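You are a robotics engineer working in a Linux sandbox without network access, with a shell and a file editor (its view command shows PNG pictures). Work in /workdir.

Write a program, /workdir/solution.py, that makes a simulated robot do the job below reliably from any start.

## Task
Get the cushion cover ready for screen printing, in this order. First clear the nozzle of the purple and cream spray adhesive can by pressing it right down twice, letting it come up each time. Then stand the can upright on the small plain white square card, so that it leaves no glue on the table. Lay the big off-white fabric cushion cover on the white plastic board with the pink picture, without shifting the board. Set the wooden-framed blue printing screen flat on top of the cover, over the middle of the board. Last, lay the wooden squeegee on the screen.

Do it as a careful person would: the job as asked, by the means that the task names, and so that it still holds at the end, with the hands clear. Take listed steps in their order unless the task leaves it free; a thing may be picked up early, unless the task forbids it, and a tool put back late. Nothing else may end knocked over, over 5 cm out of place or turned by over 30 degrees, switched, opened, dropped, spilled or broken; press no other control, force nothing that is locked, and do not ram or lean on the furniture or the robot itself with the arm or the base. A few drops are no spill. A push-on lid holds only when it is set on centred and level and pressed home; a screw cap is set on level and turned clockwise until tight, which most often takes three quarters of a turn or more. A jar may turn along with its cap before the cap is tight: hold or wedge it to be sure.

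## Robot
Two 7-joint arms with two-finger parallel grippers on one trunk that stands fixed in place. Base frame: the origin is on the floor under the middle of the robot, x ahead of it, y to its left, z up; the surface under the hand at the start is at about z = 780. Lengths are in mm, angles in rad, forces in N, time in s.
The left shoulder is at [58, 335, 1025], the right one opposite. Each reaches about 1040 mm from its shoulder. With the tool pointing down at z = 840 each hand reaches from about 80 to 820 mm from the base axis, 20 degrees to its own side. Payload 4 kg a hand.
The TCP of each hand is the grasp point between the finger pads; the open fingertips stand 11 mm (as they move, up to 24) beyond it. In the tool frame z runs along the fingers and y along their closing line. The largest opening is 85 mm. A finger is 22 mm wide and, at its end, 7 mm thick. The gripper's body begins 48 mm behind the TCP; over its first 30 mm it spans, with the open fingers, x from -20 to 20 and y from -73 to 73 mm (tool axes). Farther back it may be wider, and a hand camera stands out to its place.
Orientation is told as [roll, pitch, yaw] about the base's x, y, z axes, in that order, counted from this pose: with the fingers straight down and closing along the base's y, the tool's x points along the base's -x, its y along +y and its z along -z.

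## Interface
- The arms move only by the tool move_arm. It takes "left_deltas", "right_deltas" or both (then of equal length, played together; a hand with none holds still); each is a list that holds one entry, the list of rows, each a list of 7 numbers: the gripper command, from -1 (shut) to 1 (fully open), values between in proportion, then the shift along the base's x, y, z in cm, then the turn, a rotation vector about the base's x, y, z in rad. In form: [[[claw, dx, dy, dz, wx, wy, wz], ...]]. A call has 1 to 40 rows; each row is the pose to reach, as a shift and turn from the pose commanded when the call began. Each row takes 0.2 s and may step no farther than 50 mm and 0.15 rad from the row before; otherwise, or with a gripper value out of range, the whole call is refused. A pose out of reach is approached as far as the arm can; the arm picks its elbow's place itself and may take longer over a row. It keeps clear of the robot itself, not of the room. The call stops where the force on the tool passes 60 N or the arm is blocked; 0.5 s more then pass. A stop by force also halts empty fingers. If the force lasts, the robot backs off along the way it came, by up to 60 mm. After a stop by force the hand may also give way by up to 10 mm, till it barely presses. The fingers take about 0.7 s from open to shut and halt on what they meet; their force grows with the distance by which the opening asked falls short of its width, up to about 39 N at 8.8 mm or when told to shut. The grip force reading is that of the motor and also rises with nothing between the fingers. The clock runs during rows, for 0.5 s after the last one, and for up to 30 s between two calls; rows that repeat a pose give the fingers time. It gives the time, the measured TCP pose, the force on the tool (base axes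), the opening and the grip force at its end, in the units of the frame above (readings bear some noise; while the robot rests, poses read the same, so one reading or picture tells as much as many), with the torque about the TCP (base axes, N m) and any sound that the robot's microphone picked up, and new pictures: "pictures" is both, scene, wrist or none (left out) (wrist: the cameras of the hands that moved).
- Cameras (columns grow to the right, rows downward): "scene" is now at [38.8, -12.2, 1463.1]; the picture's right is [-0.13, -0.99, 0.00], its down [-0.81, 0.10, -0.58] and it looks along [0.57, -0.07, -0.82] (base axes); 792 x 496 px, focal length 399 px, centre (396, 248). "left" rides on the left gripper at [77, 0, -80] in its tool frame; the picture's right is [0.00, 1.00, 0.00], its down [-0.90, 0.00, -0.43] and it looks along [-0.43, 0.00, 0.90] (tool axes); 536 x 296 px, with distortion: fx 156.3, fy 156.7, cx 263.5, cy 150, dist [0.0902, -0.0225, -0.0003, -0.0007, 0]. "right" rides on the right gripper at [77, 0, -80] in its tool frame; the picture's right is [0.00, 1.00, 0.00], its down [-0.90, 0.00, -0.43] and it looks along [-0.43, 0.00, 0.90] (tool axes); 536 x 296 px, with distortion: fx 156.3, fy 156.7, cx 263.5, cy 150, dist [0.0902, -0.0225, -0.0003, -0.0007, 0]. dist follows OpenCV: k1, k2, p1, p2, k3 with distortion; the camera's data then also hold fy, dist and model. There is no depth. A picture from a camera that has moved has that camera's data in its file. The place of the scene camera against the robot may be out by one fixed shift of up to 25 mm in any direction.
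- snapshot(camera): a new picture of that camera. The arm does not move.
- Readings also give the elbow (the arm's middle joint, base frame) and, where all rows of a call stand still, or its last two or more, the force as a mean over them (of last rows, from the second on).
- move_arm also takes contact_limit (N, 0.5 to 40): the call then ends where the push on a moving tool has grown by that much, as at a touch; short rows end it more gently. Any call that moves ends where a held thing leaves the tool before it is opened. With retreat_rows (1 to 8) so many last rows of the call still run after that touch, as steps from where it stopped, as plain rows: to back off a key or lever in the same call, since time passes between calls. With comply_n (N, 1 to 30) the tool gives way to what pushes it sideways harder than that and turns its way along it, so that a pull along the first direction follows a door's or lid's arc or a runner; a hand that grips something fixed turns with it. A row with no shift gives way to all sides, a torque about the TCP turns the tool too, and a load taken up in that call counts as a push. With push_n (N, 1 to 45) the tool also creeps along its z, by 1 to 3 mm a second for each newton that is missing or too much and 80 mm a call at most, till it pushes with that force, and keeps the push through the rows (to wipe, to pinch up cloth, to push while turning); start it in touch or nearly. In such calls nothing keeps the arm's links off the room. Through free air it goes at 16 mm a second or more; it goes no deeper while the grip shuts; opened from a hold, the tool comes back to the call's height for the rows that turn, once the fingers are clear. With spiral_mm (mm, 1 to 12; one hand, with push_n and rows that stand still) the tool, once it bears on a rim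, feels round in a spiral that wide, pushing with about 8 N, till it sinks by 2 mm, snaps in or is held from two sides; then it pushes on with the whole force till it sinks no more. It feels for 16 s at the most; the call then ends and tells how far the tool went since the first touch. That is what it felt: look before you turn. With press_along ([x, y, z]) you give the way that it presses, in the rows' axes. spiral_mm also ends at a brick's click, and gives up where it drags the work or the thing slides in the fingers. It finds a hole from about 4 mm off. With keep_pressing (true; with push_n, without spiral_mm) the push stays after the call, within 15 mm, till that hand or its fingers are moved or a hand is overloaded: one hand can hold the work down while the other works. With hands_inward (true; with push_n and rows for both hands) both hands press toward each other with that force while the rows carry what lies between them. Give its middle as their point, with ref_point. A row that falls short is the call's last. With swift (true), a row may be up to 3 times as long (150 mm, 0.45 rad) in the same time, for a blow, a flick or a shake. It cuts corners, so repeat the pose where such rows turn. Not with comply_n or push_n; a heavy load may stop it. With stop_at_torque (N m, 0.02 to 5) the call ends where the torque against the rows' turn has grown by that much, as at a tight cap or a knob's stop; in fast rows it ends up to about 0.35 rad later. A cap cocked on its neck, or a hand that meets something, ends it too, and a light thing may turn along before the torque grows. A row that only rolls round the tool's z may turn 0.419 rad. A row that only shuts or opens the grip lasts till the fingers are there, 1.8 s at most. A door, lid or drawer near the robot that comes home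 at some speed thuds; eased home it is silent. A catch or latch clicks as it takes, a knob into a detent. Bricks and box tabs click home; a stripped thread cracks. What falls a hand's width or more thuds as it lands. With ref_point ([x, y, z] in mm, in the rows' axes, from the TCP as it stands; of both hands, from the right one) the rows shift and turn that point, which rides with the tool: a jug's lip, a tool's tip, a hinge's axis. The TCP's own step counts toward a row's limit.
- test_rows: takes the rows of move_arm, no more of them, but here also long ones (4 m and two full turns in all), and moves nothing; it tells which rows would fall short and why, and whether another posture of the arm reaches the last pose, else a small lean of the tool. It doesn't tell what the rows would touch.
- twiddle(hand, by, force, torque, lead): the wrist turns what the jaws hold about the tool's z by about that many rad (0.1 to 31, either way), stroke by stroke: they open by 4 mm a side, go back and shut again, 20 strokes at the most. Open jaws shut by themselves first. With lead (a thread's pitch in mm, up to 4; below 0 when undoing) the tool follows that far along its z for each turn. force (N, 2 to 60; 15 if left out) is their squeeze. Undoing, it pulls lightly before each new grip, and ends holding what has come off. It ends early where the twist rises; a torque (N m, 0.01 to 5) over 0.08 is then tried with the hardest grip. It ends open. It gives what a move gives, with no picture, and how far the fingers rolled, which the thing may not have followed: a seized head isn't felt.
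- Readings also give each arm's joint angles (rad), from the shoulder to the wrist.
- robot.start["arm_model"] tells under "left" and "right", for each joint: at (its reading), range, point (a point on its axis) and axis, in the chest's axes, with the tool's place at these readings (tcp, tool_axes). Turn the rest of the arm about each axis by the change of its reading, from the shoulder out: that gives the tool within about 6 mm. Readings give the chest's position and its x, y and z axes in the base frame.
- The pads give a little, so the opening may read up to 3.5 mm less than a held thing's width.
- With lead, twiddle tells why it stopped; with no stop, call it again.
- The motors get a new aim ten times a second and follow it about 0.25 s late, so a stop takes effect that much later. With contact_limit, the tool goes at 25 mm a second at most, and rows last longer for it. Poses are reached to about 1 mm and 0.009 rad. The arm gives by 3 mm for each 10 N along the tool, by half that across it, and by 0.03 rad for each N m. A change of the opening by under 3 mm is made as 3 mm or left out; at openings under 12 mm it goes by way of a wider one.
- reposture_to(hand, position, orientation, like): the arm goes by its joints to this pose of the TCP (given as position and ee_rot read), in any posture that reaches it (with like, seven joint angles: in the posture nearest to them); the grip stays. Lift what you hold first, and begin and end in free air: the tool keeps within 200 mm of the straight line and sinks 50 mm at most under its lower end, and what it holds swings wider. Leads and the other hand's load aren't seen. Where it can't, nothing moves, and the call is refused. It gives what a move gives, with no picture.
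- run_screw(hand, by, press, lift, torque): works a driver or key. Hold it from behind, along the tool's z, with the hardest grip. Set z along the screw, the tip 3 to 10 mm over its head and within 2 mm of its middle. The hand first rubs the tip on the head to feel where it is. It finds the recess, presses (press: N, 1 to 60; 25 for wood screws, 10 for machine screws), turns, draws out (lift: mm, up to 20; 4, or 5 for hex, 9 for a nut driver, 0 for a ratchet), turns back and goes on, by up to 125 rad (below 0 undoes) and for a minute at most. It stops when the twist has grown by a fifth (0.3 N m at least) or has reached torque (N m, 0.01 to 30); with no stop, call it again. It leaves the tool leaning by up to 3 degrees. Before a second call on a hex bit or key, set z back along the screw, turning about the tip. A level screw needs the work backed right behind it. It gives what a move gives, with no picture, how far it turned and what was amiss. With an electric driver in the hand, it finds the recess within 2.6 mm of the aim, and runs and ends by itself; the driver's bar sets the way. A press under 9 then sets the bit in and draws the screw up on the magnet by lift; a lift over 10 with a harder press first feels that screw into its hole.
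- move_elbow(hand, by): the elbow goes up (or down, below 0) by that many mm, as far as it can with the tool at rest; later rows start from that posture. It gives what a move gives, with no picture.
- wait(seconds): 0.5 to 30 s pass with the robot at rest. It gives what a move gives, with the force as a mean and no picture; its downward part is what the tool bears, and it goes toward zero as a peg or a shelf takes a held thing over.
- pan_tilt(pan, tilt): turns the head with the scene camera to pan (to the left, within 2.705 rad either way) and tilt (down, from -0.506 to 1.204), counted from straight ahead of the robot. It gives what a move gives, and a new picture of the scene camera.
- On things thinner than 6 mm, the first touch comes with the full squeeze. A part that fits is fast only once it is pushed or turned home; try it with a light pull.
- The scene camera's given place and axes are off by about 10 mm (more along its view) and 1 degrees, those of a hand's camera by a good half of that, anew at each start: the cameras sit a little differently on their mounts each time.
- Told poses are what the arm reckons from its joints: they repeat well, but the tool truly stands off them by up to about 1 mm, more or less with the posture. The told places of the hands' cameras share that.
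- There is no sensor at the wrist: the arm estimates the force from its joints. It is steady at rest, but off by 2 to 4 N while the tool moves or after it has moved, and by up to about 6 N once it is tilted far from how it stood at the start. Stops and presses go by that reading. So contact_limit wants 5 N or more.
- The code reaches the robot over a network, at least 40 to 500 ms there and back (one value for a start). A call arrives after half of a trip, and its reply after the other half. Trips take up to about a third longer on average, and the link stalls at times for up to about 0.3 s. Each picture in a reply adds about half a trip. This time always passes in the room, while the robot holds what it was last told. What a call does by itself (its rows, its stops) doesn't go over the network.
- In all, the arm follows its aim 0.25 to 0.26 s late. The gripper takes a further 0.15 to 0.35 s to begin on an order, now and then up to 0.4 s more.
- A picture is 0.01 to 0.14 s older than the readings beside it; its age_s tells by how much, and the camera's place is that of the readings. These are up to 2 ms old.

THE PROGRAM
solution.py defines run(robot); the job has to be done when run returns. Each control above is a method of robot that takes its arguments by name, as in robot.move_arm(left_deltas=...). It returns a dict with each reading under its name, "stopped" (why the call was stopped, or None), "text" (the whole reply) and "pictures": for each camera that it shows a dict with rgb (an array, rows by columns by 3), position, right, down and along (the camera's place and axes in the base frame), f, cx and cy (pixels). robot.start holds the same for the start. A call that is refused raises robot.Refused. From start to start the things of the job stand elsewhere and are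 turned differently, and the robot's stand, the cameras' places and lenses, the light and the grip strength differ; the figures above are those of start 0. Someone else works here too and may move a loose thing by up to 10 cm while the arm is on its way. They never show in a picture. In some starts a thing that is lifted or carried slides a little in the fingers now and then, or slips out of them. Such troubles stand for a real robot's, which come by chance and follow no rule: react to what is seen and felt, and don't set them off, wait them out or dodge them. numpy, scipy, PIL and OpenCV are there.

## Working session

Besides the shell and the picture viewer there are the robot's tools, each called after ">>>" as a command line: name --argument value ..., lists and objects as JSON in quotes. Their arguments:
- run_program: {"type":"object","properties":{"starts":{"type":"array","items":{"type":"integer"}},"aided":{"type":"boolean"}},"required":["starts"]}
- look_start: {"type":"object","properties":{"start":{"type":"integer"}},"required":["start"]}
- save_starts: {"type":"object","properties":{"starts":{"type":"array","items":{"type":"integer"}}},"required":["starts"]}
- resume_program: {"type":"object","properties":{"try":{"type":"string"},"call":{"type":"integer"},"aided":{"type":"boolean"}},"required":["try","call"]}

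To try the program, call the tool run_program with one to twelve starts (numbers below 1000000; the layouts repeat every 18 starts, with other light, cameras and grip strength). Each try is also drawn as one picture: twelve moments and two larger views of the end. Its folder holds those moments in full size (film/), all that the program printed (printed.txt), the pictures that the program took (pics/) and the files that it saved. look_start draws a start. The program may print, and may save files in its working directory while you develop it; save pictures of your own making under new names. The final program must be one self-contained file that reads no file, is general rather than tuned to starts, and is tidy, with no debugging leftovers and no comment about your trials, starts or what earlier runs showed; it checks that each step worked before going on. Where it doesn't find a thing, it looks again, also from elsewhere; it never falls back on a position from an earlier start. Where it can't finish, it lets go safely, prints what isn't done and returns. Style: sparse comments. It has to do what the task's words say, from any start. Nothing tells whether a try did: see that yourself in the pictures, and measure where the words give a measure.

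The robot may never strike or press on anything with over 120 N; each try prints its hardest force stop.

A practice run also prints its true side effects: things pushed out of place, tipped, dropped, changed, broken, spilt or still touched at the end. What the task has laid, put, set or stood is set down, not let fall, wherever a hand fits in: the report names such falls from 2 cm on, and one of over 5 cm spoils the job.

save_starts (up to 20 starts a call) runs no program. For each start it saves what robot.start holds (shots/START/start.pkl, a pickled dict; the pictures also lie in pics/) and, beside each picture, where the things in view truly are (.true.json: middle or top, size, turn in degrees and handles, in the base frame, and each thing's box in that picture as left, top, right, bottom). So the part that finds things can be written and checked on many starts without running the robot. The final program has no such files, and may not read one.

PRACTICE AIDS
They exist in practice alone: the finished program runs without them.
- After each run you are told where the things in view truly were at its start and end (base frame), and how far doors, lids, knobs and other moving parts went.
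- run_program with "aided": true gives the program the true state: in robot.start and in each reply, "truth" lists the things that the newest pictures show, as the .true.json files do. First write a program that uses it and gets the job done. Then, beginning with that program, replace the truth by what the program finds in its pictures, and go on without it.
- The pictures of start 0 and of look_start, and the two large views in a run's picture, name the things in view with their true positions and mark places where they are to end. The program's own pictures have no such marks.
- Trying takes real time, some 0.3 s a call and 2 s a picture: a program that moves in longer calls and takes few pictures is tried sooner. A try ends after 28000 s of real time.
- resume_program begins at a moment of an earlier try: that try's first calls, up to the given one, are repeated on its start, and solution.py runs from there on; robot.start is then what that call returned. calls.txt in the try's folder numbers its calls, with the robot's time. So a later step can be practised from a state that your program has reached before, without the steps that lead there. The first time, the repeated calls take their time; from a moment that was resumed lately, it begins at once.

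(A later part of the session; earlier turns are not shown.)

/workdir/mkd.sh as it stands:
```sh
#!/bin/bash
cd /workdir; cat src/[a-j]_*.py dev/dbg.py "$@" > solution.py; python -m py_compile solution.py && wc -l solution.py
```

```bash
cd /workdir && cat src/h_flat.py src/j_run.py
```

```text
# ---------------------------------------------------------------- the screen and the squeegee

Hold = namedtuple("Hold", "jaw width tip carry places")
Grasp = namedtuple("Grasp", "hand point twist roll lean")

# The opening to come with, the width held, the fingertips' height, the height carried, and the places
# to hold: point, twist and roll in the thing's own axes, and a cost. The squeegee is held by its
# handle's back and by the low step above its blade.
HOLDS = {
    "screen": Hold(54.0, BAR - 1, 1.5, 38.0, [((0, 135), 0, 0, 0), ((0, -135), 0, 0, 0),
                                              ((175, 0), np.pi / 2, 0, 8), ((-175, 0), np.pi / 2, 0, 8)]),
    "squeegee": Hold(OPEN, 69.0, 9.5, 38.0, [((0, 10), 0, 0, 0), ((0, 10), 0, -0.13, 3),
                                             ((0, 4), 0, 0, 4), ((0, -2), 0, 0, 12)]),
}
HOVER, SQUEEZE = 115.0, 11.0


def grasp_pose(name, grasp, thing, lift, tilt=LEVEL):
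    hold = HOLDS[name]
    R = rotation(tilt + grasp.roll * way(thing.yaw)) @ tool(thing.yaw + grasp.twist, grasp.lean)
    height = hold.tip + grasp.roll * hold.width / 2 + 10 * np.cos(grasp.lean) + 11 * abs(np.sin(grasp.lean))
    pad = at(thing.centre + rz(thing.yaw) @ at(grasp.point), TABLE + lift + height)
    return pad - (tip_length(hold.width) - 10) * R[:, 2], R


def between(name, a, b, s):
    """A fraction s of the way from a to b, bowing out where it would pass close to the robot."""
    centre, yaw = a.centre + s * (b.centre - a.centre), a.yaw + s * (b.yaw - a.yaw)
    bow = np.clip(FRONT + 35 - outline(centre, yaw, SIZE[name])[:, 0].min(), 0, 500 * min(s, 1 - s))
    return Thing(centre + [bow, 0, 0], yaw)


def crowding(eyes, name, grasp):
    """A cost for open fingers that would come down near, or on, the other raised thing."""
    other = "screen" if name == "squeegee" else "squeegee"
    p, R = grasp_pose(name, grasp, eyes[name], 0)
    tips = [p + 12 * R[:, 2] + i * 11 * R[:, 0] + j * (HOLDS[name].jaw / 2 + 7) * R[:, 1] for i in (-1, 1) for j in (-1, 1)]
    room = [distance_to(outline(*eyes[other], SIZE[other]), tip) for tip in tips]
    if other == "screen":
        room = np.abs(np.add(room, BAR / 2)) - BAR / 2
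    return 2 * np.clip(7 - min(room), 0, 20)


def path_cost(eyes, name, start, goal):
    """A cost for what the carried thing would pass over or brush on its way."""
    posts = np.array([at(eyes["can"].centre, CAN_RADIUS)] + [at(SHOULDER[hand], 55) for hand in HANDS])
    cost = 0.0
    for s in np.linspace(0.1, 1, 10):
        corners = outline(*between(name, start, goal, s), SIZE[name])
        room = min(distance_to(corners, post) - post[2] for post in posts)
        cost = max(cost, np.inf if room < 8 else max(0.0, 35 - room) / 10)
        if name == "screen" and apart(corners, outline(*eyes["squeegee"], SIZE["squeegee"])) <= 0:
            cost = max(cost, 4.0)
    return cost


def plan_move(arms, eyes, name, goals, banned):
    """The cheapest grasp, and goal out of (thing, cost), with which one hand can move a flat thing."""
    hold, start, best = HOLDS[name], eyes[name], (np.inf, None, None)
    lift, tilt = eyes.seat(name, start)
    goals = [(goal, cost + path_cost(eyes, name, start, goal)) for goal, cost in goals]
    obstacles = {hand: np.vstack([arms.obstacles, resting(OTHER[hand])]) for hand in HANDS}

    def rate(grasp, *stages):
        return effort(grasp.hand, [grasp_pose(name, grasp, *stage) for stage in stages], hold.jaw, obstacles[grasp.hand], 930)[0]

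    options = []
    leans = [0.2 * k for k in range(-5, 6)]
    for hand, (point, twist, roll, cost), flip, lean in itertools.product(HANDS, hold.places, (0, np.pi), leans):
        grasp = Grasp(hand, point, twist + flip, roll, lean)
        if grasp not in banned:
            cost += 1.5 * abs(lean) + (lift < BAR_HEIGHT / 2) * crowding(eyes, name, grasp)
            first = rate(grasp, (start, HOVER), (start, lift, tilt))
            options += [(cost + extra + first, cost + extra, grasp, goal) for goal, extra in goals if first + extra < np.inf]
    for bound, cost, grasp, goal in sorted(options, key=lambda option: option[0]):
        if bound >= best[0]:
            break
        if cost + rate(grasp, (goal, 0)) < best[0]:
            stages = [(between(name, start, goal, s), hold.carry) for s in np.linspace(0, 1, 7)]
            cost += rate(grasp, (start, HOVER), (start, lift, tilt), *stages, (goal, 0), (goal, HOVER))
            if cost < best[0] and turns_smoothly(grasp.hand, [grasp_pose(name, grasp, *stage) for stage in stages]):
                best = (cost, grasp, goal)
    if best[1] is None:
        raise Stuck(f"no hand can take the {name} where it has to go")
    return best[1:]


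def droop(arms, eyes, hand, thing, gripped, pose):
    """How far the held screen has tipped since the view `gripped`, taken at `pose`; large if it is lost."""
    (p0, R0), (p1, R1), now = pose, arms.pose(hand), eyes.view(hand)
    points = grid(thing.centre, (150, 110), 4, TABLE + 2, thing.yaw) - p0
    axis = cross(UP, R0[:, 1] * np.sign(R0[:, 1] @ (thing.centre - at(p0))))
    match, angle = max((likeness(gripped, p0 + points, now, p1 + points @ (R1 @ R0.T @ rotation(a * axis)).T), a)
                       for a in np.arange(0, 0.2, 0.01))
    return angle if match > 0.4 else 1.0


def holds(arms, hand, name):
    return abs(arms.width(hand) - HOLDS[name].width) < 5


def in_hand(arms, name, grasp):
    """Where the hand has the thing by this grasp."""
    p, R = arms.pose(grasp.hand)
    yaw = swing_twist(R)[1] - grasp.twist
    return Thing(at(p - grasp_pose(name, grasp, Thing(np.zeros(3), yaw), 0)[0]), yaw)


def carry_flat(arms, eyes, name, grasp, goal):
    """Carries the gripped thing by stages; ends early if it slips or sags."""
    hand, hold, start = grasp.hand, HOLDS[name], eyes[name]
    gripped, pose = eyes.view(hand), arms.pose(hand)
    length = max(norm(goal.centre - start.centre), 250 * abs(goal.yaw - start.yaw))
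    steps = np.linspace(0, 1, int(length / 20) + 2)
    for part in [steps[:1]] + np.array_split(steps[1:], int(length / 130) + 1):
        poses = [grasp_pose(name, grasp, between(name, start, goal, s), hold.carry) for s in part]
        moved = arms.move({hand: poses}, step=8 if part[0] == 0 else 45, hold=1)
        if not moved or not holds(arms, hand, name):
            return
        if name == "screen" and droop(arms, eyes, hand, start, gripped, pose) > 0.085:
            return


def move_flat(arms, eyes, name, goals, done):
    """Takes a flat thing to one of goals() until done() holds."""
    hold, banned = HOLDS[name], set()
    for _ in range(12):
        grasp, goal = plan_move(arms, eyes, name, goals(), banned)
        hand = grasp.hand
        arms.rest(OTHER[hand])
        arms.travel(hand, *grasp_pose(name, grasp, eyes[name], HOVER))
        if not eyes.still(name):
            continue
        start, (lift, tilt) = eyes[name], eyes.seat(name, eyes[name])
        stages = [(start, lift, tilt)] + [(between(name, start, goal, s), hold.carry) for s in np.linspace(0, 1, 7)] + [(goal, 0)]
        if not arms.reachable(arms.path({hand: [grasp_pose(name, grasp, *stage) for stage in stages]})):
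            banned.add(grasp)
            continue
        arms.must({hand: (*grasp_pose(name, grasp, start, lift + 35, tilt), hold.jaw)}, step=25, hold=1)
        if not arms.lower(hand, grasp_pose(name, grasp, start, 0.8 * lift, tilt)[0][2]):
            arms.shift(hand, 2 * UP)
        arms.grip(hand, hold.width - SQUEEZE)
        if holds(arms, hand, name):
            carry_flat(arms, eyes, name, grasp, goal)
        set_down = holds(arms, hand, name)
        eyes[name] = in_hand(arms, name, grasp)
        if arms.holding(hand):
            arms.lower(hand, grasp_pose(name, grasp, eyes[name], eyes.seat(name, eyes[name])[0])[0][2])
        arms.grip(hand, hold.jaw)
        arms.shift(hand, HOVER * UP, step=25)
        eyes.look()
        eyes.find(name)
        if set_down and done():
            return
    raise Stuck(f"the {name} did not get to its place")


def in_the_way(eyes, name, thing):
    """How far a thing reaches into the room that is needed to lay the cover, or to pick up the squeegee for that."""
    corners = outline(*thing, SIZE[name])
    depth = 60 - apart(corners, cover_sweep(eyes))
    if name == "screen" and in_the_way(eyes, "squeegee", eyes["squeegee"]) > 0:
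        depth = max(depth, 28 - apart(corners, outline(*eyes["squeegee"], SIZE["squeegee"])))
    return depth


def parking_places(eyes, name):
    """Free places on the table for a thing that is in the way, with costs."""
    start, places = eyes[name], []
    other, turns = ("screen", (0, 0.8, -0.8, 1.57, -1.57)) if name == "squeegee" else ("squeegee", (0,))
    for distance, k, turn in itertools.product(range(30, 480, 25), range(24), turns):
        thing = Thing(start.centre + distance * way(k * np.pi / 12), start.yaw + turn)
        corners = outline(*thing, SIZE[name])
        if in_the_way(eyes, name, thing) < -12 and min(apart(corners, outline(*eyes[n], SIZE[n])) for n in ("card", other)) > 38:
            cost = distance / 100 + 0.4 * abs(turn) + 25 * eyes.clutter(thing, np.add(SIZE[name], 20))
            cost += max(0.0, 150 - distance_to(corners, eyes["can"].centre)) / 25
            if name == "squeegee":
                cost += max(0.0, 220 - apart(corners, [eyes["screen"].centre, eyes["board"].centre])) / 60
                cost += max(0.0, min(norm(at(thing.centre - s)) for s in SHOULDER.values()) - 670) / 40
            places.append((thing, cost))
    return sorted(places, key=lambda place: place[1])[:40]


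def make_room(arms, eyes):
    """Moves aside what lies in the cover's way; False if nothing does."""
    def blocks(name):
        return in_the_way(eyes, name, eyes[name]) > 0

    if not any(map(blocks, HOLDS)):
        return False
    for name in filter(blocks, HOLDS):
        move_flat(arms, eyes, name, lambda: parking_places(eyes, name), lambda: not blocks(name))
    return True


def turns_to(start, target, centre, weight):
    """Goals at a centre in every orientation, those along the target's long side the cheapest."""
    turns = [wrap(target.yaw + k * np.pi / 12 - start.yaw) for k in range(24)]
    return [(Thing(centre, start.yaw + turn), 0.3 * abs(turn) + weight * abs(np.sin(start.yaw + turn - target.yaw)))
            for turn in turns]


def screen_on_board(eyes, slack=0.0):
    return norm(eyes["screen"].centre - eyes["board"].centre) < 12 + slack


def set_screen(arms, eyes):
    move_flat(arms, eyes, "screen", lambda: turns_to(eyes["screen"], eyes["board"], eyes["board"].centre, 8),
              lambda: screen_on_board(eyes))


def squeegee_on_screen(eyes, slack=0.0):
    return bool(inside(outline(*eyes["squeegee"], SIZE["squeegee"]), eyes["screen"], SIZE["screen"], slack - BAR).all())


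def lay_squeegee(arms, eyes):
    move_flat(arms, eyes, "squeegee", lambda: turns_to(eyes["squeegee"], eyes["screen"], eyes["screen"].centre, 0),
              lambda: squeegee_on_screen(eyes))

# ---------------------------------------------------------------- the job

STEPS = {clear_nozzle: "clear the nozzle", stand_can: "stand the can on the card", lay_cover: "lay the cover on the board",
         set_screen: "set the screen on the cover", lay_squeegee: "lay the squeegee on the screen"}


def undone(eyes):
    """The steps whose results no longer hold with the hands away."""
    eyes.review("can", "card", "squeegee", "screen")
    checks = {stand_can: can_on_card, set_screen: screen_on_board, lay_squeegee: squeegee_on_screen}
    return [step for step, check in checks.items() if not check(eyes, slack=10)]


def let_go(arms):
    """Sets down whatever is held and takes the hands away; False if they are not free to go."""
    try:
        for hand in HANDS:
            if arms.holding(hand):
                arms.lower(hand, arms.pose(hand)[0][2] - 50)
                arms.grip(hand, min(OPEN, arms.width(hand) + 25))
            if arms.pose(hand)[0][2] < NOZZLE_TOP - 30:
                arms.shift(hand, 40 * UP - 90 * arms.pose(hand)[1][:, 2], step=25)
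        arms.rest()
    except (Stuck, arms.robot.Refused) as trouble:
        print(f"The hands could not be taken away: {trouble}.")
        return False
    return True


def run(robot):
    arms, todo = Arms(robot), list(STEPS)
    eyes = Eyes(arms)
    for _ in range(4):
        try:
            if not eyes.ready:
                eyes.survey()
            while todo:
                todo[0](arms, eyes)
                del todo[0]
            todo = undone(eyes)
        except (Stuck, robot.Refused) as trouble:
            print(f"Trouble: {trouble}.")
        if not let_go(arms) or not todo:
            break
    if todo:
        print(f"Not done: {'; '.join(STEPS[step] for step in todo)}.")
```

```bash
cd /workdir && cat src/i_cover.py; cat dev/sum.py dev/dbg.py
```

```text
# ---------------------------------------------------------------- the cover

# A pinch has one finger on the cloth at `point`, the other `jaw` farther `out`, beyond the edge.
Pinch = namedtuple("Pinch", "hand point out jaw twist lean")
DRAG_HEIGHT, PINCH_DEPTH, CLOTH = 45.0, 45.0, 0.6


def leading_edge(eyes):
    """The outward normal of the cover's edge that faces the board, and the cover's depth and width from there."""
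    cover = eyes["cover"]
    k = max(range(4), key=lambda k: way(cover.yaw + k * np.pi / 2) @ (eyes["board"].centre - cover.centre))
    return way(cover.yaw + k * np.pi / 2), SIZE["cover"][k % 2], SIZE["cover"][1 - k % 2]


def cover_shift(eyes, slack=8.0):
    """The shift that lays the cover over the board but clear of the robot, sparing `slack` of sideways travel."""
    side, shift = cross(UP, leading_edge(eyes)[0]), eyes["board"].centre - eyes["cover"].centre
    shift = shift - np.clip(shift @ side, -slack, slack) * side
    nearest = (outline(*eyes["cover"], SIZE["cover"]) + shift)[:, 0].min()
    return shift + [np.clip(FRONT - nearest, 0, 45 - slack), 0, 0]


def cover_sweep(eyes):
    corners = outline(*eyes["cover"], SIZE["cover"])
    return np.vstack([corners, corners + cover_shift(eyes)])


def cover_on_board(eyes):
    return norm(eyes["cover"].centre - eyes["board"].centre) < 55


def board_moved(eyes):
    """Whether the newest pictures show the board, not yet under the cover, in another place."""
    old = eyes["board"]
    if apart(outline(*old, SIZE["board"]), outline(*eyes["cover"], SIZE["cover"])) < -30 or not eyes.spot("board"):
        return False
    return norm(eyes["board"].centre - old.centre) > 12


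def room_beyond(eyes, edge, out):
    """How far beyond the cloth's edge the outer finger comes down; it costs to slide on the board, more to hit its edge."""
    def cost(beyond):
        start, end = (edge + d * out + np.outer((-11, 11), cross(UP, out)) for d in (beyond + 4, -PINCH_DEPTH))
        if inside(end, eyes["board"], SIZE["board"], 5).any():
            return 6.3 if inside(start, eyes["board"], SIZE["board"], -3).all() else 14
        return inside(start, eyes["board"], SIZE["board"], 5).any() * (5 + beyond / 20)

    return min(((beyond, extra + cost(beyond)) for beyond, extra in ((24, 0), (14, 0.3), (6, 1))), key=lambda r: r[1])


def pinch_places(eyes, end):
    """Places at and near one end of the leading edge: point, outward direction, opening and cost."""
    cover, (lead, depth, width) = eyes["cover"], leading_edge(eyes)
    side = end * cross(UP, lead)
    for inset in (0, 70, 110, 150, 190):
        offset = depth / 2 * lead + (width / 2 - inset) * side
        local = sharpen(eyes.views, "cover", cover, near=cover.centre + offset)
        turn = rz(local.yaw - cover.yaw)
        edge = local.centre + turn @ offset
        for slant, cost in ((0, 0), (1, 0.3), (-1, 0.3)) if inset else ((1, 0),):
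            out = turn @ unit(lead + slant * side)
            beyond, extra = room_beyond(eyes, edge, out)
            yield edge - PINCH_DEPTH * out, out, PINCH_DEPTH + beyond, cost + extra + inset / 35


def tip_pose(point, R, height, jaw=0.0):
    """The pose with the fingertips' lowest corner that high over a point."""
    tip = at(point, TABLE + height + 11 * abs(R[2, 0]) + (jaw / 2 + 7) * abs(R[2, 1]))
    return tip - tip_length(jaw) * R[:, 2], R


def pinch_pose(pinch, jaw, height):
    return tip_pose(pinch.point + jaw / 2 * pinch.out, tool(pinch.twist, pinch.lean), height, jaw)


def drag_pose(pinch, swing, course, s, height=DRAG_HEIGHT):
    """A fraction s along the course, the hand swinging over from its lean at the pinch."""
    first = pinch.lean * cross(way(pinch.twist), UP)
    return tip_pose(pinch.point + course(s), rotation(first + s * (swing - first)) @ tool(pinch.twist), height)


def courses(eyes, share):
    """Ways for a share of the cover's shift, with costs; the sideways part comes early, so the cloth trails straight."""
    lead, corners = leading_edge(eyes)[0], outline(*eyes["cover"], SIZE["cover"])
    slacks, ramps = ((8, 0), (22, 1), (36, 3.5)), ((0.55, 0), (0.25, 1), (1.0, 1.5))
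    for (slack, cost), (within, extra) in itertools.product(slacks, ramps):
        def course(s, shift=share * cover_shift(eyes, slack), within=within):
            ahead = (shift @ lead) * lead
            return s * ahead + min(1.0, s / within) * (shift - ahead)

        room = min(distance_to(corners + course(s), eyes["can"].centre) for s in np.linspace(0, 1, 21)) - CAN_RADIUS
        yield course, cost + extra + max(0.0, 15 - room) / 2


def pinches(arms, hand, places):
    """The better ways for a hand to pinch at these places, with costs."""
    found = []
    for point, out, jaw, cost in places:
        options = [Pinch(hand, point, out, jaw, heading(out) + flip, lean)
                   for flip in (-np.pi / 2, np.pi / 2) for lean in np.arange(-6, 7) * 0.18]
        rated = [(cost + 1.5 * abs(p.lean), effort(hand, [pinch_pose(p, jaw, z) for z in (HOVER, 2)], jaw, arms.obstacles)[0], p)
                 for p in options]
        found += sorted((r for r in rated if r[1] < np.inf), key=lambda r: r[0] + r[1])[:3]
    return sorted(found, key=lambda r: r[0] + r[1])[:12]


def drags(arms, options, course):
    """For each pinch, the better swings of the hand: cost, pinch, swing and the arm's spheres along the course."""
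    swings = [np.zeros(3)] + [lean * way(k * np.pi / 6) for lean in np.arange(1, 8) * 0.17 for k in range(12)]
    found = []
    for cost, _, pinch in options:
        ends = [(1.5 * norm(swing) + effort(pinch.hand, [drag_pose(pinch, swing, course, 1, 8)], 30, arms.obstacles)[0], k)
                for k, swing in enumerate(swings)]
        for end, k in sorted(ends)[:14]:
            if end < np.inf:
                poses = [pinch_pose(pinch, pinch.jaw, HOVER), pinch_pose(pinch, pinch.jaw, 2)]
                poses += [drag_pose(pinch, swings[k], course, s) for s in np.linspace(0, 1, 7)[1:]]
                poses += [drag_pose(pinch, swings[k], course, 1, z) for z in (8, 80)]
                worst, bodies = effort(pinch.hand, poses, 30, arms.obstacles)
                if worst < np.inf and turns_smoothly(pinch.hand, poses):
                    found.append((cost + 1.5 * norm(swings[k]) + worst, pinch, swings[k], bodies))
    return found


def plan_drag(arms, eyes):
    """A pinch and a swing for each hand, and the course: the whole way if the hands reach, else a part."""
    places = {end: list(pinch_places(eyes, end)) for end in (1, -1)}
    options = {(hand, end): pinches(arms, hand, places[end]) for hand in HANDS for end in places}
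    best = (np.inf, None, None)
    ways = [(course, cost + extra) for share, extra in ((1, 0), (0.65, 25), (0.35, 50)) for course, cost in courses(eyes, share)]
    for course, cost in sorted(ways, key=lambda c: c[1]):
        for end in places:
            mine = [options[hand, end * SIDE[hand]] for hand in HANDS]
            if not all(mine) or cost + sum(o[0][0] + o[0][1] for o in mine) >= best[0]:
                continue
            pairs = sorted(itertools.product(*(drags(arms, o, course) for o in mine)), key=lambda p: p[0][0] + p[1][0])
            for left, right in pairs[:1500]:
                total = cost + left[0] + right[0]
                if total >= best[0]:
                    break
                room = min(gap(a, b) for a, b in zip(left[3][::-1], right[3][::-1]))
                total += max(0.0, 45 - room) / 10
                if room > 18 and total < best[0]:
                    best = (total, {"left": left[1:3], "right": right[1:3]}, course)
    if best[1] is None:
        raise Stuck("the hands cannot draw the cover to the board")
    return best[1:]


def pinch_up(arms, plan):
    """Shuts both hands on the cloth, each with its inner finger staying where it is; True if both hold it."""
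    todo = {hand: pinch for hand, (pinch, _) in plan.items()}
    for push, fold in ((6.5, 1.5), (7, 1.0), (9, CLOTH)):
        arms.must({hand: (*pinch_pose(p, p.jaw, 30), p.jaw) for hand, p in todo.items()}, step=30, hold=1)
        arms.must({hand: pinch_pose(p, p.jaw, 5) for hand, p in todo.items()}, step=15, hold=1)
        shares = [1] * 3 + list(np.linspace(1, 0, 7)[1:]) + [0] * 2
        arms.play({hand: [(*pinch_pose(p, s * p.jaw, 3.5), s * p.jaw) for s in shares] for hand, p in todo.items()},
                  push_n=push, press_along=[0, 0, -1])
        todo = {hand: p for hand, p in todo.items() if arms.width(hand) < fold}
        if not todo:
            return True
        arms.move({hand: pinch_pose(p, 0, 9) for hand, p in todo.items()}, step=15)
        arms.must({hand: [(None, None, 30.0)] * 3 + [pinch_pose(p, 30, 30)] for hand, p in todo.items()}, step=15)
    return False


def draw_cover(arms, plan, course):
    """Draws the pinched cover along its course; tells what share of it was made."""
    steps = np.linspace(0, 1, int(norm(course(1)) / 24) + 2)
    for part in [steps[:1]] + np.array_split(steps[1:], len(steps) // 6 + 1):
        poses = {hand: [drag_pose(*plan[hand], course, s) for s in part] for hand in plan}
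        if not arms.move(poses, step=15 if part[0] == 0 else 45) or min(map(arms.width, plan)) < CLOTH:
            break
    return min(steps, key=lambda s: norm(drag_pose(*plan["left"], course, s)[0] - arms.pose("left")[0]))


def drop_cover(arms, plan):
    """Lowers the held edge, lets go and brushes the corners flat."""
    tips = {hand: arms.pose(hand)[0] + tip_length(0) * arms.pose(hand)[1][:, 2] for hand in plan}
    axes = {hand: arms.pose(hand)[1] for hand in plan}
    arms.move({hand: tip_pose(tips[hand], axes[hand], 9, 20) for hand in plan}, step=13, hold=1)
    brush = {hand: tips[hand] + 35 * plan[hand][0].out * (axes[hand][2, 2] < -0.92) for hand in plan}
    arms.move({hand: [(None, None, 30.0)] * 3 + [tip_pose(brush[hand], axes[hand], z, 20) for z in (14, 80)] for hand in plan}, step=25)


def lay_cover(arms, eyes):
    doubted = None
    for _ in range(10):
        eyes.review("cover", "screen", "squeegee")
        if board_moved(eyes) or make_room(arms, eyes):
            continue
        cover, (plan, course) = eyes["cover"], plan_drag(arms, eyes)
        hover = {pinch.hand: pinch_pose(pinch, pinch.jaw, HOVER) for pinch, _ in sorted(plan.values(), key=lambda p: -p[0].point[0])}
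        for hand in arms.in_turn(hover):
            arms.travel(hand, *hover[hand])
        # The arms hide much of the cover: a doubt that the free view did not bear out is not raised again.
        confirmed = doubted and norm(doubted.centre - cover.centre) < 6
        if not confirmed and (not eyes.still("cover", 10) or board_moved(eyes)):
            doubted = cover
            continue
        made = draw_cover(arms, plan, course) if pinch_up(arms, plan) else 0.0
        drop_cover(arms, plan)
        arms.move({hand: [drag_pose(*plan[hand], course, s * made, 90) for s in (1, 0.75, 0.5, 0.25)] for hand in plan})
        eyes["cover"] = Thing(cover.centre + course(made), cover.yaw)
        eyes.review("cover")
        if cover_on_board(eyes):
            return
    raise Stuck("the cover does not lie on the board")
"""Summaries of traces: python dev/sum.py 011"""
import sys,glob,re
for run in sys.argv[1:]:
  for d in sorted(glob.glob(f'/workdir/runs/{run}_start*'), key=lambda d:int(d.split('start')[1])):
    try: L=open(d+'/trace.txt').read().splitlines()
    except FileNotFoundError: continue
    s=int(d.split('start')[1])
    out=[]; droops=[]; plans={}
    grip=max([int(m.group(1)) for l in L for m in [re.search(r' g(\d+)$',l)] if m] or [0])
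    for i,l in enumerate(L):
        t=l.split()[0] if l.split() else ''
        m=re.search(r'(plan_\w+)',l)
        if m: plans[m.group(1)[5:]]=plans.get(m.group(1)[5:],0)+1
        if 'droop' in l: droops.append(float(l.split()[-1]) if l.split()[-1][-1]!='s' else 0)
        if 'pinch_up' in l: out.append(t+' pinch '+' '.join(re.findall(r'w[\d.]+',L[i-1]))+' '+l.split()[-1])
        elif 'draw_cover' in l: out.append('drawn '+l.split('->')[1].strip()+' '+' '.join(re.findall(r'w[\d.]+',L[i-1])))
        elif 'STOP' in l and 'click' not in l and not (i+1<len(L) and 'lower' in L[i+1] and 'True' in L[i+1]): out.append(l[:60]+'..'+l[l.index('STOP'):][:80])
        elif ('False' in l or 'None' in l or 'RAISED' in l or 'thud' in l or 'NOTE' in l): out.append(l[:110])
    els=[int(x) for l in L for x in re.findall(r'el(\d+)',l)]
    print(f'== {s} (L{s%18}) T{L[-1].split()[0]} g{grip} droop{max(droops or [0]):.2f} el{min(els)}',' '.join(f'{k}{v}' for k,v in plans.items()),'|',open(d+'/printed.txt').read().strip()[:200])
    print('   '+' ; '.join(out))


# ---- development trace
import functools, time, pickle
np.set_printoptions(precision=0, suppress=True, linewidth=200)
_A = []
_log = open('trace.txt', 'w')
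def _say(*x):
    print('%.0f' % _A[0].now['time_s'] if _A else '', *x, file=_log, flush=True)
def _f(x):
    if isinstance(x, Thing): return '(%.0f,%.0f,%.0f)' % (x.centre[0], x.centre[1], np.degrees(x.yaw))
    if isinstance(x, np.ndarray): return str(x) if x.size <= 3 else '.'
    if isinstance(x, (float, np.floating)): return '%.2f' % x
    if isinstance(x, dict): return '{' + ' '.join(k[0] + ':' + _f(v) for k, v in x.items()) + '}'
    if isinstance(x, (tuple, list)): return '(' + ' '.join(map(_f, x)) + ')' if len(x) < 8 else '[%d]' % len(x)
    if isinstance(x, (str, int, bool, np.bool_, type(None))): return str(x)
    return ''
def _wrap(owner, name, args=True):
    fn = owner[name] if isinstance(owner, dict) else getattr(owner, name)
    @functools.wraps(fn)
    def w(*a, **k):
        t = time.process_time()
        try: r = fn(*a, **k)
        except Exception as e:
            _say(name, 'RAISED', repr(e)[:150]); raise
        t = time.process_time() - t
        _say(name, ' '.join(filter(None, map(_f, a))) if args else '', '->', _f(r), '%.0fs' % t if t > 2 else '')
        return r
    owner.__setitem__(name, w) if isinstance(owner, dict) else setattr(owner, name, w)
for _n in ('calibrate', 'search', 'search_can', 'plan_press', 'plan_stand', 'plan_move', 'droop', 'plan_drag', 'pinch_up', 'draw_cover', 'can_drop'):
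    if _n in globals(): _wrap(globals(), _n, False)
for _o, _n in ((Eyes, 'spot'), (Arms, 'lower'), (Arms, 'reachable')): _wrap(_o, _n, _n != 'reachable')
Arms.force = lambda s, h: np.array(s.now.get(h + "_mean force") or s.now[h + "_contact_force"], float)
Arms.heard = lambda s: str(s.now.get("heard", ""))
_init, _play, _swing = Arms.__init__, Arms.play, Arms.swing
def _state(s, hands):
    return ' '.join('%s%s F%s w%.1f el%.0f' % (h[0], s.pose(h)[0], s.force(h), s.width(h), s.now[h + '_elbow'][2]) for h in hands)
def _i(s, r): _init(s, r); _A.append(s)
def _p(s, rows, **o):
    r = _play(s, rows, **o)
    _say('  play', len(next(iter(rows.values()))), _state(s, rows), 'err', *['%.0f' % norm(s.pose(h)[0] - v[-1][0]) for h, v in rows.items()], '' if r else 'STOP ' + str(s.now['stopped'] or 'short')[:70], s.heard(), 'g%.0f' % max(s.now[h + '_finger_force'] for h in rows))
    return r
def _s(s, h, q):
    q0, t0 = s.joints(h), s.robot.wait(seconds=0.5)['time_s'] if False else s.now['time_s']
    try: _swing(s, h, q)
    except Exception as e: _say('  swing RAISED', h, forward(h, q)[1], repr(e)[:150]); raise
    _say('  swing', _state(s, [h]), 'dq%.2f' % np.abs(s.joints(h) - q).max(), 'by%.2f' % np.abs(q0 - q).max(), 'in%.1f' % (s.now['time_s'] - t0), s.heard())
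Arms.__init__, Arms.play, Arms.swing = _i, _p, _s
```

```bash
cd /workdir && ./mkd.sh
```

```text
1556 solution.py
```

>>> run_program --starts '[416,418,424,428,429,420,425,431,427,415,419,421]'

```text
start 416: the program ran to its end; ended at 313 s after 209 calls; force stops 0; side effects: none; picture: runs/024_start416/film.png
truly, at the start (base frame, mm): spray nozzle middle [733.0, -6.0, 1009.0], slid to -0.0 (shut 0.0, open 3.0); spray adhesive can middle [733.0, -6.0, 888.0], turned 80.0 degrees; test card middle [887.0, -199.0, 781.0], turned -4.0 degrees; calico cushion cover middle [433.0, -364.0, 781.0], its own corners [[676.0, -603.0, 782.0], [677.0, -133.0, 781.0], [191.0, -133.0, 782.0], [189.0, -600.0, 782.0]], 100% lying open; plastic board middle [346.0, 60.0, 781.0], turned 94.0 degrees; printing screen middle [400.0, 500.0, 791.0], turned -171.0 degrees; squeegee middle [640.0, 344.0, 791.0], turned 90.0 degrees; masking tape roll middle [444.0, -679.0, 803.0], turned 110.0 degrees
truly, at the end (base frame, mm): spray nozzle middle [888.0, -197.0, 1010.0], slid to -0.0 (shut 0.0, open 3.0); spray adhesive can middle [888.0, -197.0, 890.0], turned 63.0 degrees; test card middle [887.0, -199.0, 781.0], turned -4.0 degrees; calico cushion cover middle [363.0, 67.0, 782.0], its own corners [[605.0, -173.0, 781.0], [596.0, 278.0, 781.0], [142.0, 290.0, 755.0], [128.0, -164.0, 751.0]], 100% lying open; printing screen middle [346.0, 61.0, 795.0], turned 94.0 degrees; squeegee middle [346.0, 61.0, 796.0], turned 139.0 degrees; masking tape roll middle [444.0, -679.0, 803.0], turned 110.0 degrees
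truly, parts that move: spray nozzle slides from 0 (shut) to 3 (open) mm: -0 at the start, -0 to -0 on the way, -0 at the end

start 418: the program ran to its end; ended at 281 s after 184 calls; force stops 0; side effects: none; picture: runs/024_start418/film.png
truly, at the start (base frame, mm): spray nozzle middle [797.0, 188.0, 1009.0], slid to -0.0 (shut 0.0, open 3.0); spray adhesive can middle [797.0, 188.0, 888.0], turned -154.0 degrees; test card middle [805.0, -9.0, 781.0], turned -82.0 degrees; calico cushion cover middle [433.0, -314.0, 781.0], its own corners [[676.0, -553.0, 782.0], [677.0, -83.0, 781.0], [190.0, -83.0, 782.0], [189.0, -550.0, 782.0]], 100% lying open; plastic board middle [331.0, 171.0, 781.0], turned -91.0 degrees; printing screen middle [306.0, 647.0, 791.0], turned -168.0 degrees; squeegee middle [640.0, 394.0, 791.0], turned 90.0 degrees; masking tape roll middle [443.0, -629.0, 803.0], turned 110.0 degrees
truly, at the end (base frame, mm): spray nozzle middle [805.0, -8.0, 1010.0], slid to -0.0 (shut 0.0, open 3.0); spray adhesive can middle [805.0, -8.0, 890.0], turned -167.0 degrees; test card middle [805.0, -9.0, 781.0], turned -83.0 degrees; calico cushion cover middle [365.0, 178.0, 782.0], its own corners [[607.0, -61.0, 782.0], [601.0, 400.0, 781.0], [137.0, 402.0, 762.0], [124.0, -55.0, 763.0]], 100% lying open; printing screen middle [330.0, 172.0, 795.0], turned 89.0 degrees; squeegee middle [330.0, 173.0, 796.0], turned 149.0 degrees; masking tape roll middle [443.0, -629.0, 803.0], turned 110.0 degrees
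truly, parts that move: spray nozzle slides from 0 (shut) to 3 (open) mm: -0 at the start, -0 to -0 on the way, -0 at the end

start 424: the program ran to its end; ended at 263 s after 182 calls; force stops 0; side effects: none; picture: runs/024_start424/film.png
truly, at the start (base frame, mm): spray nozzle middle [920.0, 75.0, 1009.0], slid to -0.0 (shut 0.0, open 3.0); spray adhesive can middle [920.0, 75.0, 888.0], turned 165.0 degrees; test card middle [698.0, -25.0, 781.0], turned 0.0 degrees; calico cushion cover middle [433.0, -364.0, 781.0], its own corners [[676.0, -603.0, 782.0], [677.0, -133.0, 781.0], [190.0, -133.0, 781.0], [189.0, -600.0, 782.0]], 100% lying open; plastic board middle [336.0, 96.0, 781.0], turned 94.0 degrees; printing screen middle [396.0, 434.0, 791.0], turned 90.0 degrees; squeegee middle [640.0, 344.0, 791.0], turned 90.0 degrees
truly, at the end (base frame, mm): spray nozzle middle [745.0, -26.0, 1010.0], slid to -0.0 (shut 0.0, open 3.0); spray adhesive can middle [745.0, -26.0, 890.0], turned 154.0 degrees; test card middle [698.0, -25.0, 781.0], turned -1.0 degrees; calico cushion cover middle [361.0, 102.0, 782.0], its own corners [[603.0, -137.0, 784.0], [595.0, 321.0, 781.0], [144.0, 324.0, 750.0], [120.0, -129.0, 761.0]], 100% lying open; printing screen middle [335.0, 96.0, 795.0], turned 94.0 degrees; squeegee middle [337.0, 96.0, 796.0], turned 95.0 degrees; masking tape roll middle [443.0, -679.0, 803.0], turned 110.0 degrees
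truly, parts that move: spray nozzle slides from 0 (shut) to 3 (open) mm: -0 at the start, -0 to -0 on the way, -0 at the end

start 428: the program ran to its end; ended at 255 s after 183 calls; force stops 0; side effects: none; picture: runs/024_start428/film.png
truly, at the start (base frame, mm): spray nozzle middle [938.0, 134.0, 1009.0], slid to -0.0 (shut 0.0, open 3.0); spray adhesive can middle [938.0, 134.0, 888.0], turned -154.0 degrees; test card middle [919.0, -56.0, 781.0], turned -68.0 degrees; calico cushion cover middle [433.0, -314.0, 781.0], its own corners [[676.0, -553.0, 782.0], [677.0, -83.0, 781.0], [190.0, -83.0, 782.0], [189.0, -550.0, 782.0]], 100% lying open; plastic board middle [356.0, 177.0, 781.0], turned -90.0 degrees; printing screen middle [464.0, 663.0, 791.0], turned 90.0 degrees; squeegee middle [640.0, 394.0, 791.0], turned 90.0 degrees
truly, at the end (base frame, mm): spray nozzle middle [909.0, -52.0, 1010.0], slid to -0.0 (shut 0.0, open 3.0); spray adhesive can middle [909.0, -52.0, 890.0], turned -166.0 degrees; test card middle [919.0, -56.0, 781.0], turned -68.0 degrees; calico cushion cover middle [364.0, 184.0, 781.0], its own corners [[607.0, -53.0, 782.0], [598.0, 407.0, 781.0], [148.0, 406.0, 748.0], [136.0, -47.0, 746.0]], 98% lying open; printing screen middle [356.0, 178.0, 795.0], turned 90.0 degrees; squeegee middle [357.0, 178.0, 796.0], turned 90.0 degrees; masking tape roll middle [443.0, -629.0, 803.0], turned 110.0 degrees
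truly, parts that move: spray nozzle slides from 0 (shut) to 3 (open) mm: -0 at the start, -0 to -0 on the way, -0 at the end

start 429: the program ran to its end; ended at 290 s after 189 calls; force stops 0; side effects: none; picture: runs/024_start429/film.png
truly, at the start (base frame, mm): spray nozzle middle [776.0, -62.0, 1009.0], slid to -0.0 (shut 0.0, open 3.0); spray adhesive can middle [776.0, -62.0, 888.0], turned 99.0 degrees; test card middle [1009.0, -262.0, 781.0], turned -86.0 degrees; calico cushion cover middle [433.0, -514.0, 781.0], its own corners [[676.0, -753.0, 782.0], [677.0, -283.0, 781.0], [190.0, -283.0, 782.0], [189.0, -750.0, 782.0]], 100% lying open; plastic board middle [361.0, -64.0, 781.0], turned -90.0 degrees; printing screen middle [346.0, 371.0, 791.0], turned -166.0 degrees; squeegee middle [640.0, 194.0, 791.0], turned 90.0 degrees
truly, at the end (base frame, mm): spray adhesive can middle [984.0, -259.0, 890.0], turned 82.0 degrees; test card middle [1009.0, -262.0, 781.0], turned -86.0 degrees; calico cushion cover middle [370.0, -57.0, 782.0], its own corners [[613.0, -293.0, 783.0], [602.0, 171.0, 781.0], [159.0, 165.0, 755.0], [136.0, -289.0, 752.0]], 99% lying open; printing screen middle [363.0, -66.0, 795.0], turned -90.0 degrees; squeegee middle [364.0, -66.0, 796.0], turned 90.0 degrees
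truly, parts that move: spray nozzle slides from 0 (shut) to 3 (open) mm: -0 at the start, -0 to -0 on the way, -0 at the end

start 420: the program ran to its end; ended at 241 s after 180 calls; force stops 0; side effects: none; picture: runs/024_start420/film.png
truly, at the start (base frame, mm): spray nozzle middle [850.0, 275.0, 1009.0], slid to -0.0 (shut 0.0, open 3.0); spray adhesive can middle [850.0, 275.0, 888.0], turned 119.0 degrees; test card middle [862.0, -97.0, 781.0], turned -99.0 degrees; calico cushion cover middle [483.0, -314.0, 781.0], its own corners [[726.0, -553.0, 782.0], [727.0, -83.0, 781.0], [241.0, -83.0, 782.0], [239.0, -550.0, 782.0]], 100% lying open; plastic board middle [496.0, 134.0, 781.0], turned 90.0 degrees; printing screen middle [403.0, 565.0, 791.0], turned 179.0 degrees; squeegee middle [690.0, 394.0, 791.0], turned 90.0 degrees
truly, at the end (base frame, mm): spray nozzle middle [865.0, -98.0, 1010.0], slid to -0.0 (shut 0.0, open 3.0); spray adhesive can middle [865.0, -98.0, 890.0], turned 95.0 degrees; test card middle [862.0, -97.0, 781.0], turned -99.0 degrees; calico cushion cover middle [485.0, 139.0, 783.0], its own corners [[728.0, -98.0, 783.0], [703.0, 360.0, 781.0], [260.0, 368.0, 790.0], [241.0, -93.0, 785.0]], 100% lying open; printing screen middle [493.0, 132.0, 795.0], turned -90.0 degrees; squeegee middle [494.0, 130.0, 796.0], turned 90.0 degrees; masking tape roll middle [493.0, -629.0, 803.0], turned 110.0 degrees
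truly, parts that move: spray nozzle slides from 0 (shut) to 3 (open) mm: -0 at the start, -0 to -0 on the way, -0 at the end

start 425: the program ran to its end; ended at 266 s after 201 calls; force stops 0; side effects: none; picture: runs/024_start425/film.png
truly, at the start (base frame, mm): spray nozzle middle [790.0, 160.0, 1009.0], slid to -0.0 (shut 0.0, open 3.0); spray adhesive can middle [790.0, 160.0, 888.0], turned 30.0 degrees; test card middle [860.0, -159.0, 781.0], turned 12.0 degrees; calico cushion cover middle [483.0, -314.0, 781.0], its own corners [[726.0, -553.0, 782.0], [727.0, -83.0, 781.0], [240.0, -83.0, 782.0], [239.0, -550.0, 782.0]], 100% lying open; plastic board middle [496.0, 134.0, 781.0], turned 90.0 degrees; printing screen middle [400.0, 599.0, 791.0], turned -104.0 degrees; squeegee middle [690.0, 394.0, 791.0], turned 90.0 degrees
truly, at the end (base frame, mm): spray nozzle middle [863.0, -158.0, 1010.0], slid to -0.0 (shut 0.0, open 3.0); spray adhesive can middle [863.0, -158.0, 890.0], turned 4.0 degrees; test card middle [860.0, -159.0, 781.0], turned 12.0 degrees; calico cushion cover middle [487.0, 138.0, 783.0], its own corners [[728.0, -97.0, 782.0], [686.0, 354.0, 781.0], [268.0, 370.0, 786.0], [241.0, -90.0, 789.0]], 99% lying open; printing screen middle [497.0, 135.0, 795.0], turned -90.0 degrees; squeegee middle [500.0, 136.0, 796.0], turned 89.0 degrees; masking tape roll middle [493.0, -629.0, 803.0], turned 110.0 degrees
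truly, parts that move: spray nozzle slides from 0 (shut) to 3 (open) mm: -0 at the start, -0 to -0 on the way, -0 at the end

start 431: the program ran to its end; ended at 270 s after 190 calls; force stops 0; side effects: none; picture: runs/024_start431/film.png
truly, at the start (base frame, mm): spray nozzle middle [830.0, -15.0, 1009.0], slid to -0.0 (shut 0.0, open 3.0); spray adhesive can middle [830.0, -15.0, 888.0], turned 173.0 degrees; test card middle [966.0, -178.0, 781.0], turned 4.0 degrees; calico cushion cover middle [433.0, -364.0, 781.0], its own corners [[676.0, -603.0, 782.0], [677.0, -133.0, 781.0], [191.0, -133.0, 782.0], [189.0, -600.0, 782.0]], 100% lying open; plastic board middle [404.0, 57.0, 781.0], turned -84.0 degrees; printing screen middle [297.0, 498.0, 791.0], turned 5.0 degrees; squeegee middle [640.0, 344.0, 791.0], turned 90.0 degrees
truly, at the end (base frame, mm): spray nozzle middle [967.0, -174.0, 1010.0], slid to -0.0 (shut 0.0, open 3.0); spray adhesive can middle [967.0, -174.0, 890.0], turned 158.0 degrees; test card middle [966.0, -178.0, 781.0], turned 4.0 degrees; calico cushion cover middle [407.0, 67.0, 783.0], its own corners [[645.0, -176.0, 782.0], [620.0, 267.0, 783.0], [185.0, 291.0, 790.0], [158.0, -163.0, 783.0]], 100% lying open; printing screen middle [404.0, 59.0, 795.0], turned -84.0 degrees; squeegee middle [405.0, 56.0, 796.0], turned 96.0 degrees; masking tape roll middle [444.0, -679.0, 803.0], turned 110.0 degrees
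truly, parts that move: spray nozzle slides from 0 (shut) to 3 (open) mm: -0 at the start, -0 to -0 on the way, -0 at the end

start 427: the program ran to its end; ended at 318 s after 204 calls; force stops 0; side effects: none; picture: runs/024_start427/film.png
truly, at the start (base frame, mm): spray nozzle middle [803.0, 121.0, 1009.0], slid to -0.0 (shut 0.0, open 3.0); spray adhesive can middle [803.0, 121.0, 888.0], turned 6.0 degrees; test card middle [1007.0, -10.0, 781.0], turned -156.0 degrees; calico cushion cover middle [533.0, -314.0, 781.0], its own corners [[776.0, -553.0, 782.0], [777.0, -83.0, 781.0], [291.0, -83.0, 782.0], [289.0, -550.0, 782.0]], 100% lying open; plastic board middle [546.0, 134.0, 781.0], turned 90.0 degrees; printing screen middle [467.0, 519.0, 791.0], turned -172.0 degrees; squeegee middle [740.0, 394.0, 791.0], turned 90.0 degrees
truly, at the end (base frame, mm): spray nozzle middle [969.0, -23.0, 1010.0], slid to -0.0 (shut 0.0, open 3.0); spray adhesive can middle [969.0, -23.0, 890.0], turned -9.0 degrees; test card middle [1007.0, -10.0, 781.0], turned -156.0 degrees; calico cushion cover middle [534.0, 138.0, 783.0], its own corners [[777.0, -98.0, 783.0], [756.0, 368.0, 781.0], [309.0, 371.0, 781.0], [290.0, -95.0, 783.0]], 100% lying open; printing screen middle [544.0, 134.0, 795.0], turned -89.0 degrees; squeegee middle [546.0, 134.0, 796.0], turned 90.0 degrees; masking tape roll middle [543.0, -629.0, 803.0], turned 110.0 degrees
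truly, parts that move: spray nozzle slides from 0 (shut) to 3 (open) mm: -0 at the start, -0 to -0 on the way, -0 at the end

start 415: the program ran to its end; ended at 273 s after 168 calls; force stops 0; side effects: none; picture: runs/024_start415/film.png
truly, at the start (base frame, mm): spray nozzle middle [777.0, -10.0, 1009.0], slid to -0.0 (shut 0.0, open 3.0); spray adhesive can middle [777.0, -10.0, 888.0], turned 164.0 degrees; test card middle [970.0, -135.0, 781.0], turned 21.0 degrees; calico cushion cover middle [433.0, -364.0, 781.0], its own corners [[676.0, -603.0, 782.0], [677.0, -133.0, 781.0], [191.0, -133.0, 782.0], [189.0, -600.0, 782.0]], 100% lying open; plastic board middle [395.0, 49.0, 781.0], turned -97.0 degrees; printing screen middle [466.0, 659.0, 791.0], turned 83.0 degrees; squeegee middle [640.0, 344.0, 791.0], turned 90.0 degrees
truly, at the end (base frame, mm): spray nozzle middle [959.0, -126.0, 1010.0], slid to -0.0 (shut 0.0, open 3.0); spray adhesive can middle [959.0, -126.0, 890.0], turned 153.0 degrees; test card middle [970.0, -135.0, 781.0], turned 21.0 degrees; calico cushion cover middle [396.0, 61.0, 782.0], its own corners [[635.0, -182.0, 782.0], [635.0, 276.0, 787.0], [165.0, 286.0, 785.0], [148.0, -170.0, 782.0]], 100% lying open; printing screen middle [395.0, 50.0, 795.0], turned 84.0 degrees; squeegee middle [395.0, 49.0, 796.0], turned 84.0 degrees; masking tape roll middle [444.0, -679.0, 803.0], turned 110.0 degrees
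truly, parts that move: spray nozzle slides from 0 (shut) to 3 (open) mm: -0 at the start, -0 to -0 on the way, -0 at the end

start 419: the program ran to its end; ended at 266 s after 187 calls; force stops 0; side effects: none; picture: runs/024_start419/film.png
truly, at the start (base frame, mm): spray nozzle middle [874.0, 157.0, 1009.0], slid to -0.0 (shut 0.0, open 3.0); spray adhesive can middle [874.0, 157.0, 888.0], turned 114.0 degrees; test card middle [987.0, -42.0, 781.0], turned -118.0 degrees; calico cushion cover middle [483.0, -414.0, 781.0], its own corners [[726.0, -653.0, 782.0], [727.0, -183.0, 781.0], [240.0, -183.0, 782.0], [239.0, -650.0, 782.0]], 100% lying open; plastic board middle [488.0, -16.0, 781.0], turned -94.0 degrees; printing screen middle [400.0, 568.0, 791.0], turned -23.0 degrees; squeegee middle [690.0, 294.0, 791.0], turned 90.0 degrees
truly, at the end (base frame, mm): spray nozzle middle [952.0, -61.0, 1010.0], slid to -0.0 (shut 0.0, open 3.0); spray adhesive can middle [952.0, -61.0, 890.0], turned 98.0 degrees; test card middle [987.0, -42.0, 781.0], turned -118.0 degrees; calico cushion cover middle [481.0, -8.0, 782.0], its own corners [[723.0, -248.0, 782.0], [719.0, 212.0, 788.0], [252.0, 219.0, 781.0], [236.0, -241.0, 784.0]], 100% lying open; printing screen middle [490.0, -15.0, 795.0], turned -94.0 degrees; squeegee middle [494.0, -18.0, 796.0], turned 86.0 degrees; masking tape roll middle [493.0, -729.0, 803.0], turned 110.0 degrees
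truly, parts that move: spray nozzle slides from 0 (shut) to 3 (open) mm: -0 at the start, -0 to -0 on the way, -0 at the end

start 421: the program ran to its end; ended at 302 s after 196 calls; force stops 0; side effects: none; picture: runs/024_start421/film.png
truly, at the start (base frame, mm): spray nozzle middle [768.0, 181.0, 1009.0], slid to -0.0 (shut 0.0, open 3.0); spray adhesive can middle [768.0, 181.0, 888.0], turned 19.0 degrees; test card middle [943.0, 56.0, 781.0], turned -1.0 degrees; calico cushion cover middle [483.0, -314.0, 781.0], its own corners [[726.0, -553.0, 782.0], [727.0, -83.0, 781.0], [240.0, -83.0, 782.0], [239.0, -550.0, 782.0]], 100% lying open; plastic board middle [496.0, 134.0, 781.0], turned 90.0 degrees; printing screen middle [378.0, 553.0, 791.0], turned 25.0 degrees; squeegee middle [690.0, 394.0, 791.0], turned 90.0 degrees
truly, at the end (base frame, mm): spray nozzle middle [941.0, 54.0, 1010.0], slid to -0.0 (shut 0.0, open 3.0); spray adhesive can middle [941.0, 54.0, 890.0], turned 30.0 degrees; test card middle [943.0, 56.0, 781.0], turned -2.0 degrees; calico cushion cover middle [482.0, 138.0, 783.0], its own corners [[721.0, -102.0, 783.0], [692.0, 350.0, 781.0], [264.0, 363.0, 791.0], [234.0, -90.0, 785.0]], 100% lying open; printing screen middle [496.0, 132.0, 795.0], turned -91.0 degrees; squeegee middle [497.0, 130.0, 796.0], turned 119.0 degrees; masking tape roll middle [493.0, -629.0, 803.0], turned 110.0 degrees
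truly, parts that move: spray nozzle slides from 0 (shut) to 3 (open) mm: -0 at the start, -0 to -0 on the way, -0 at the end
```

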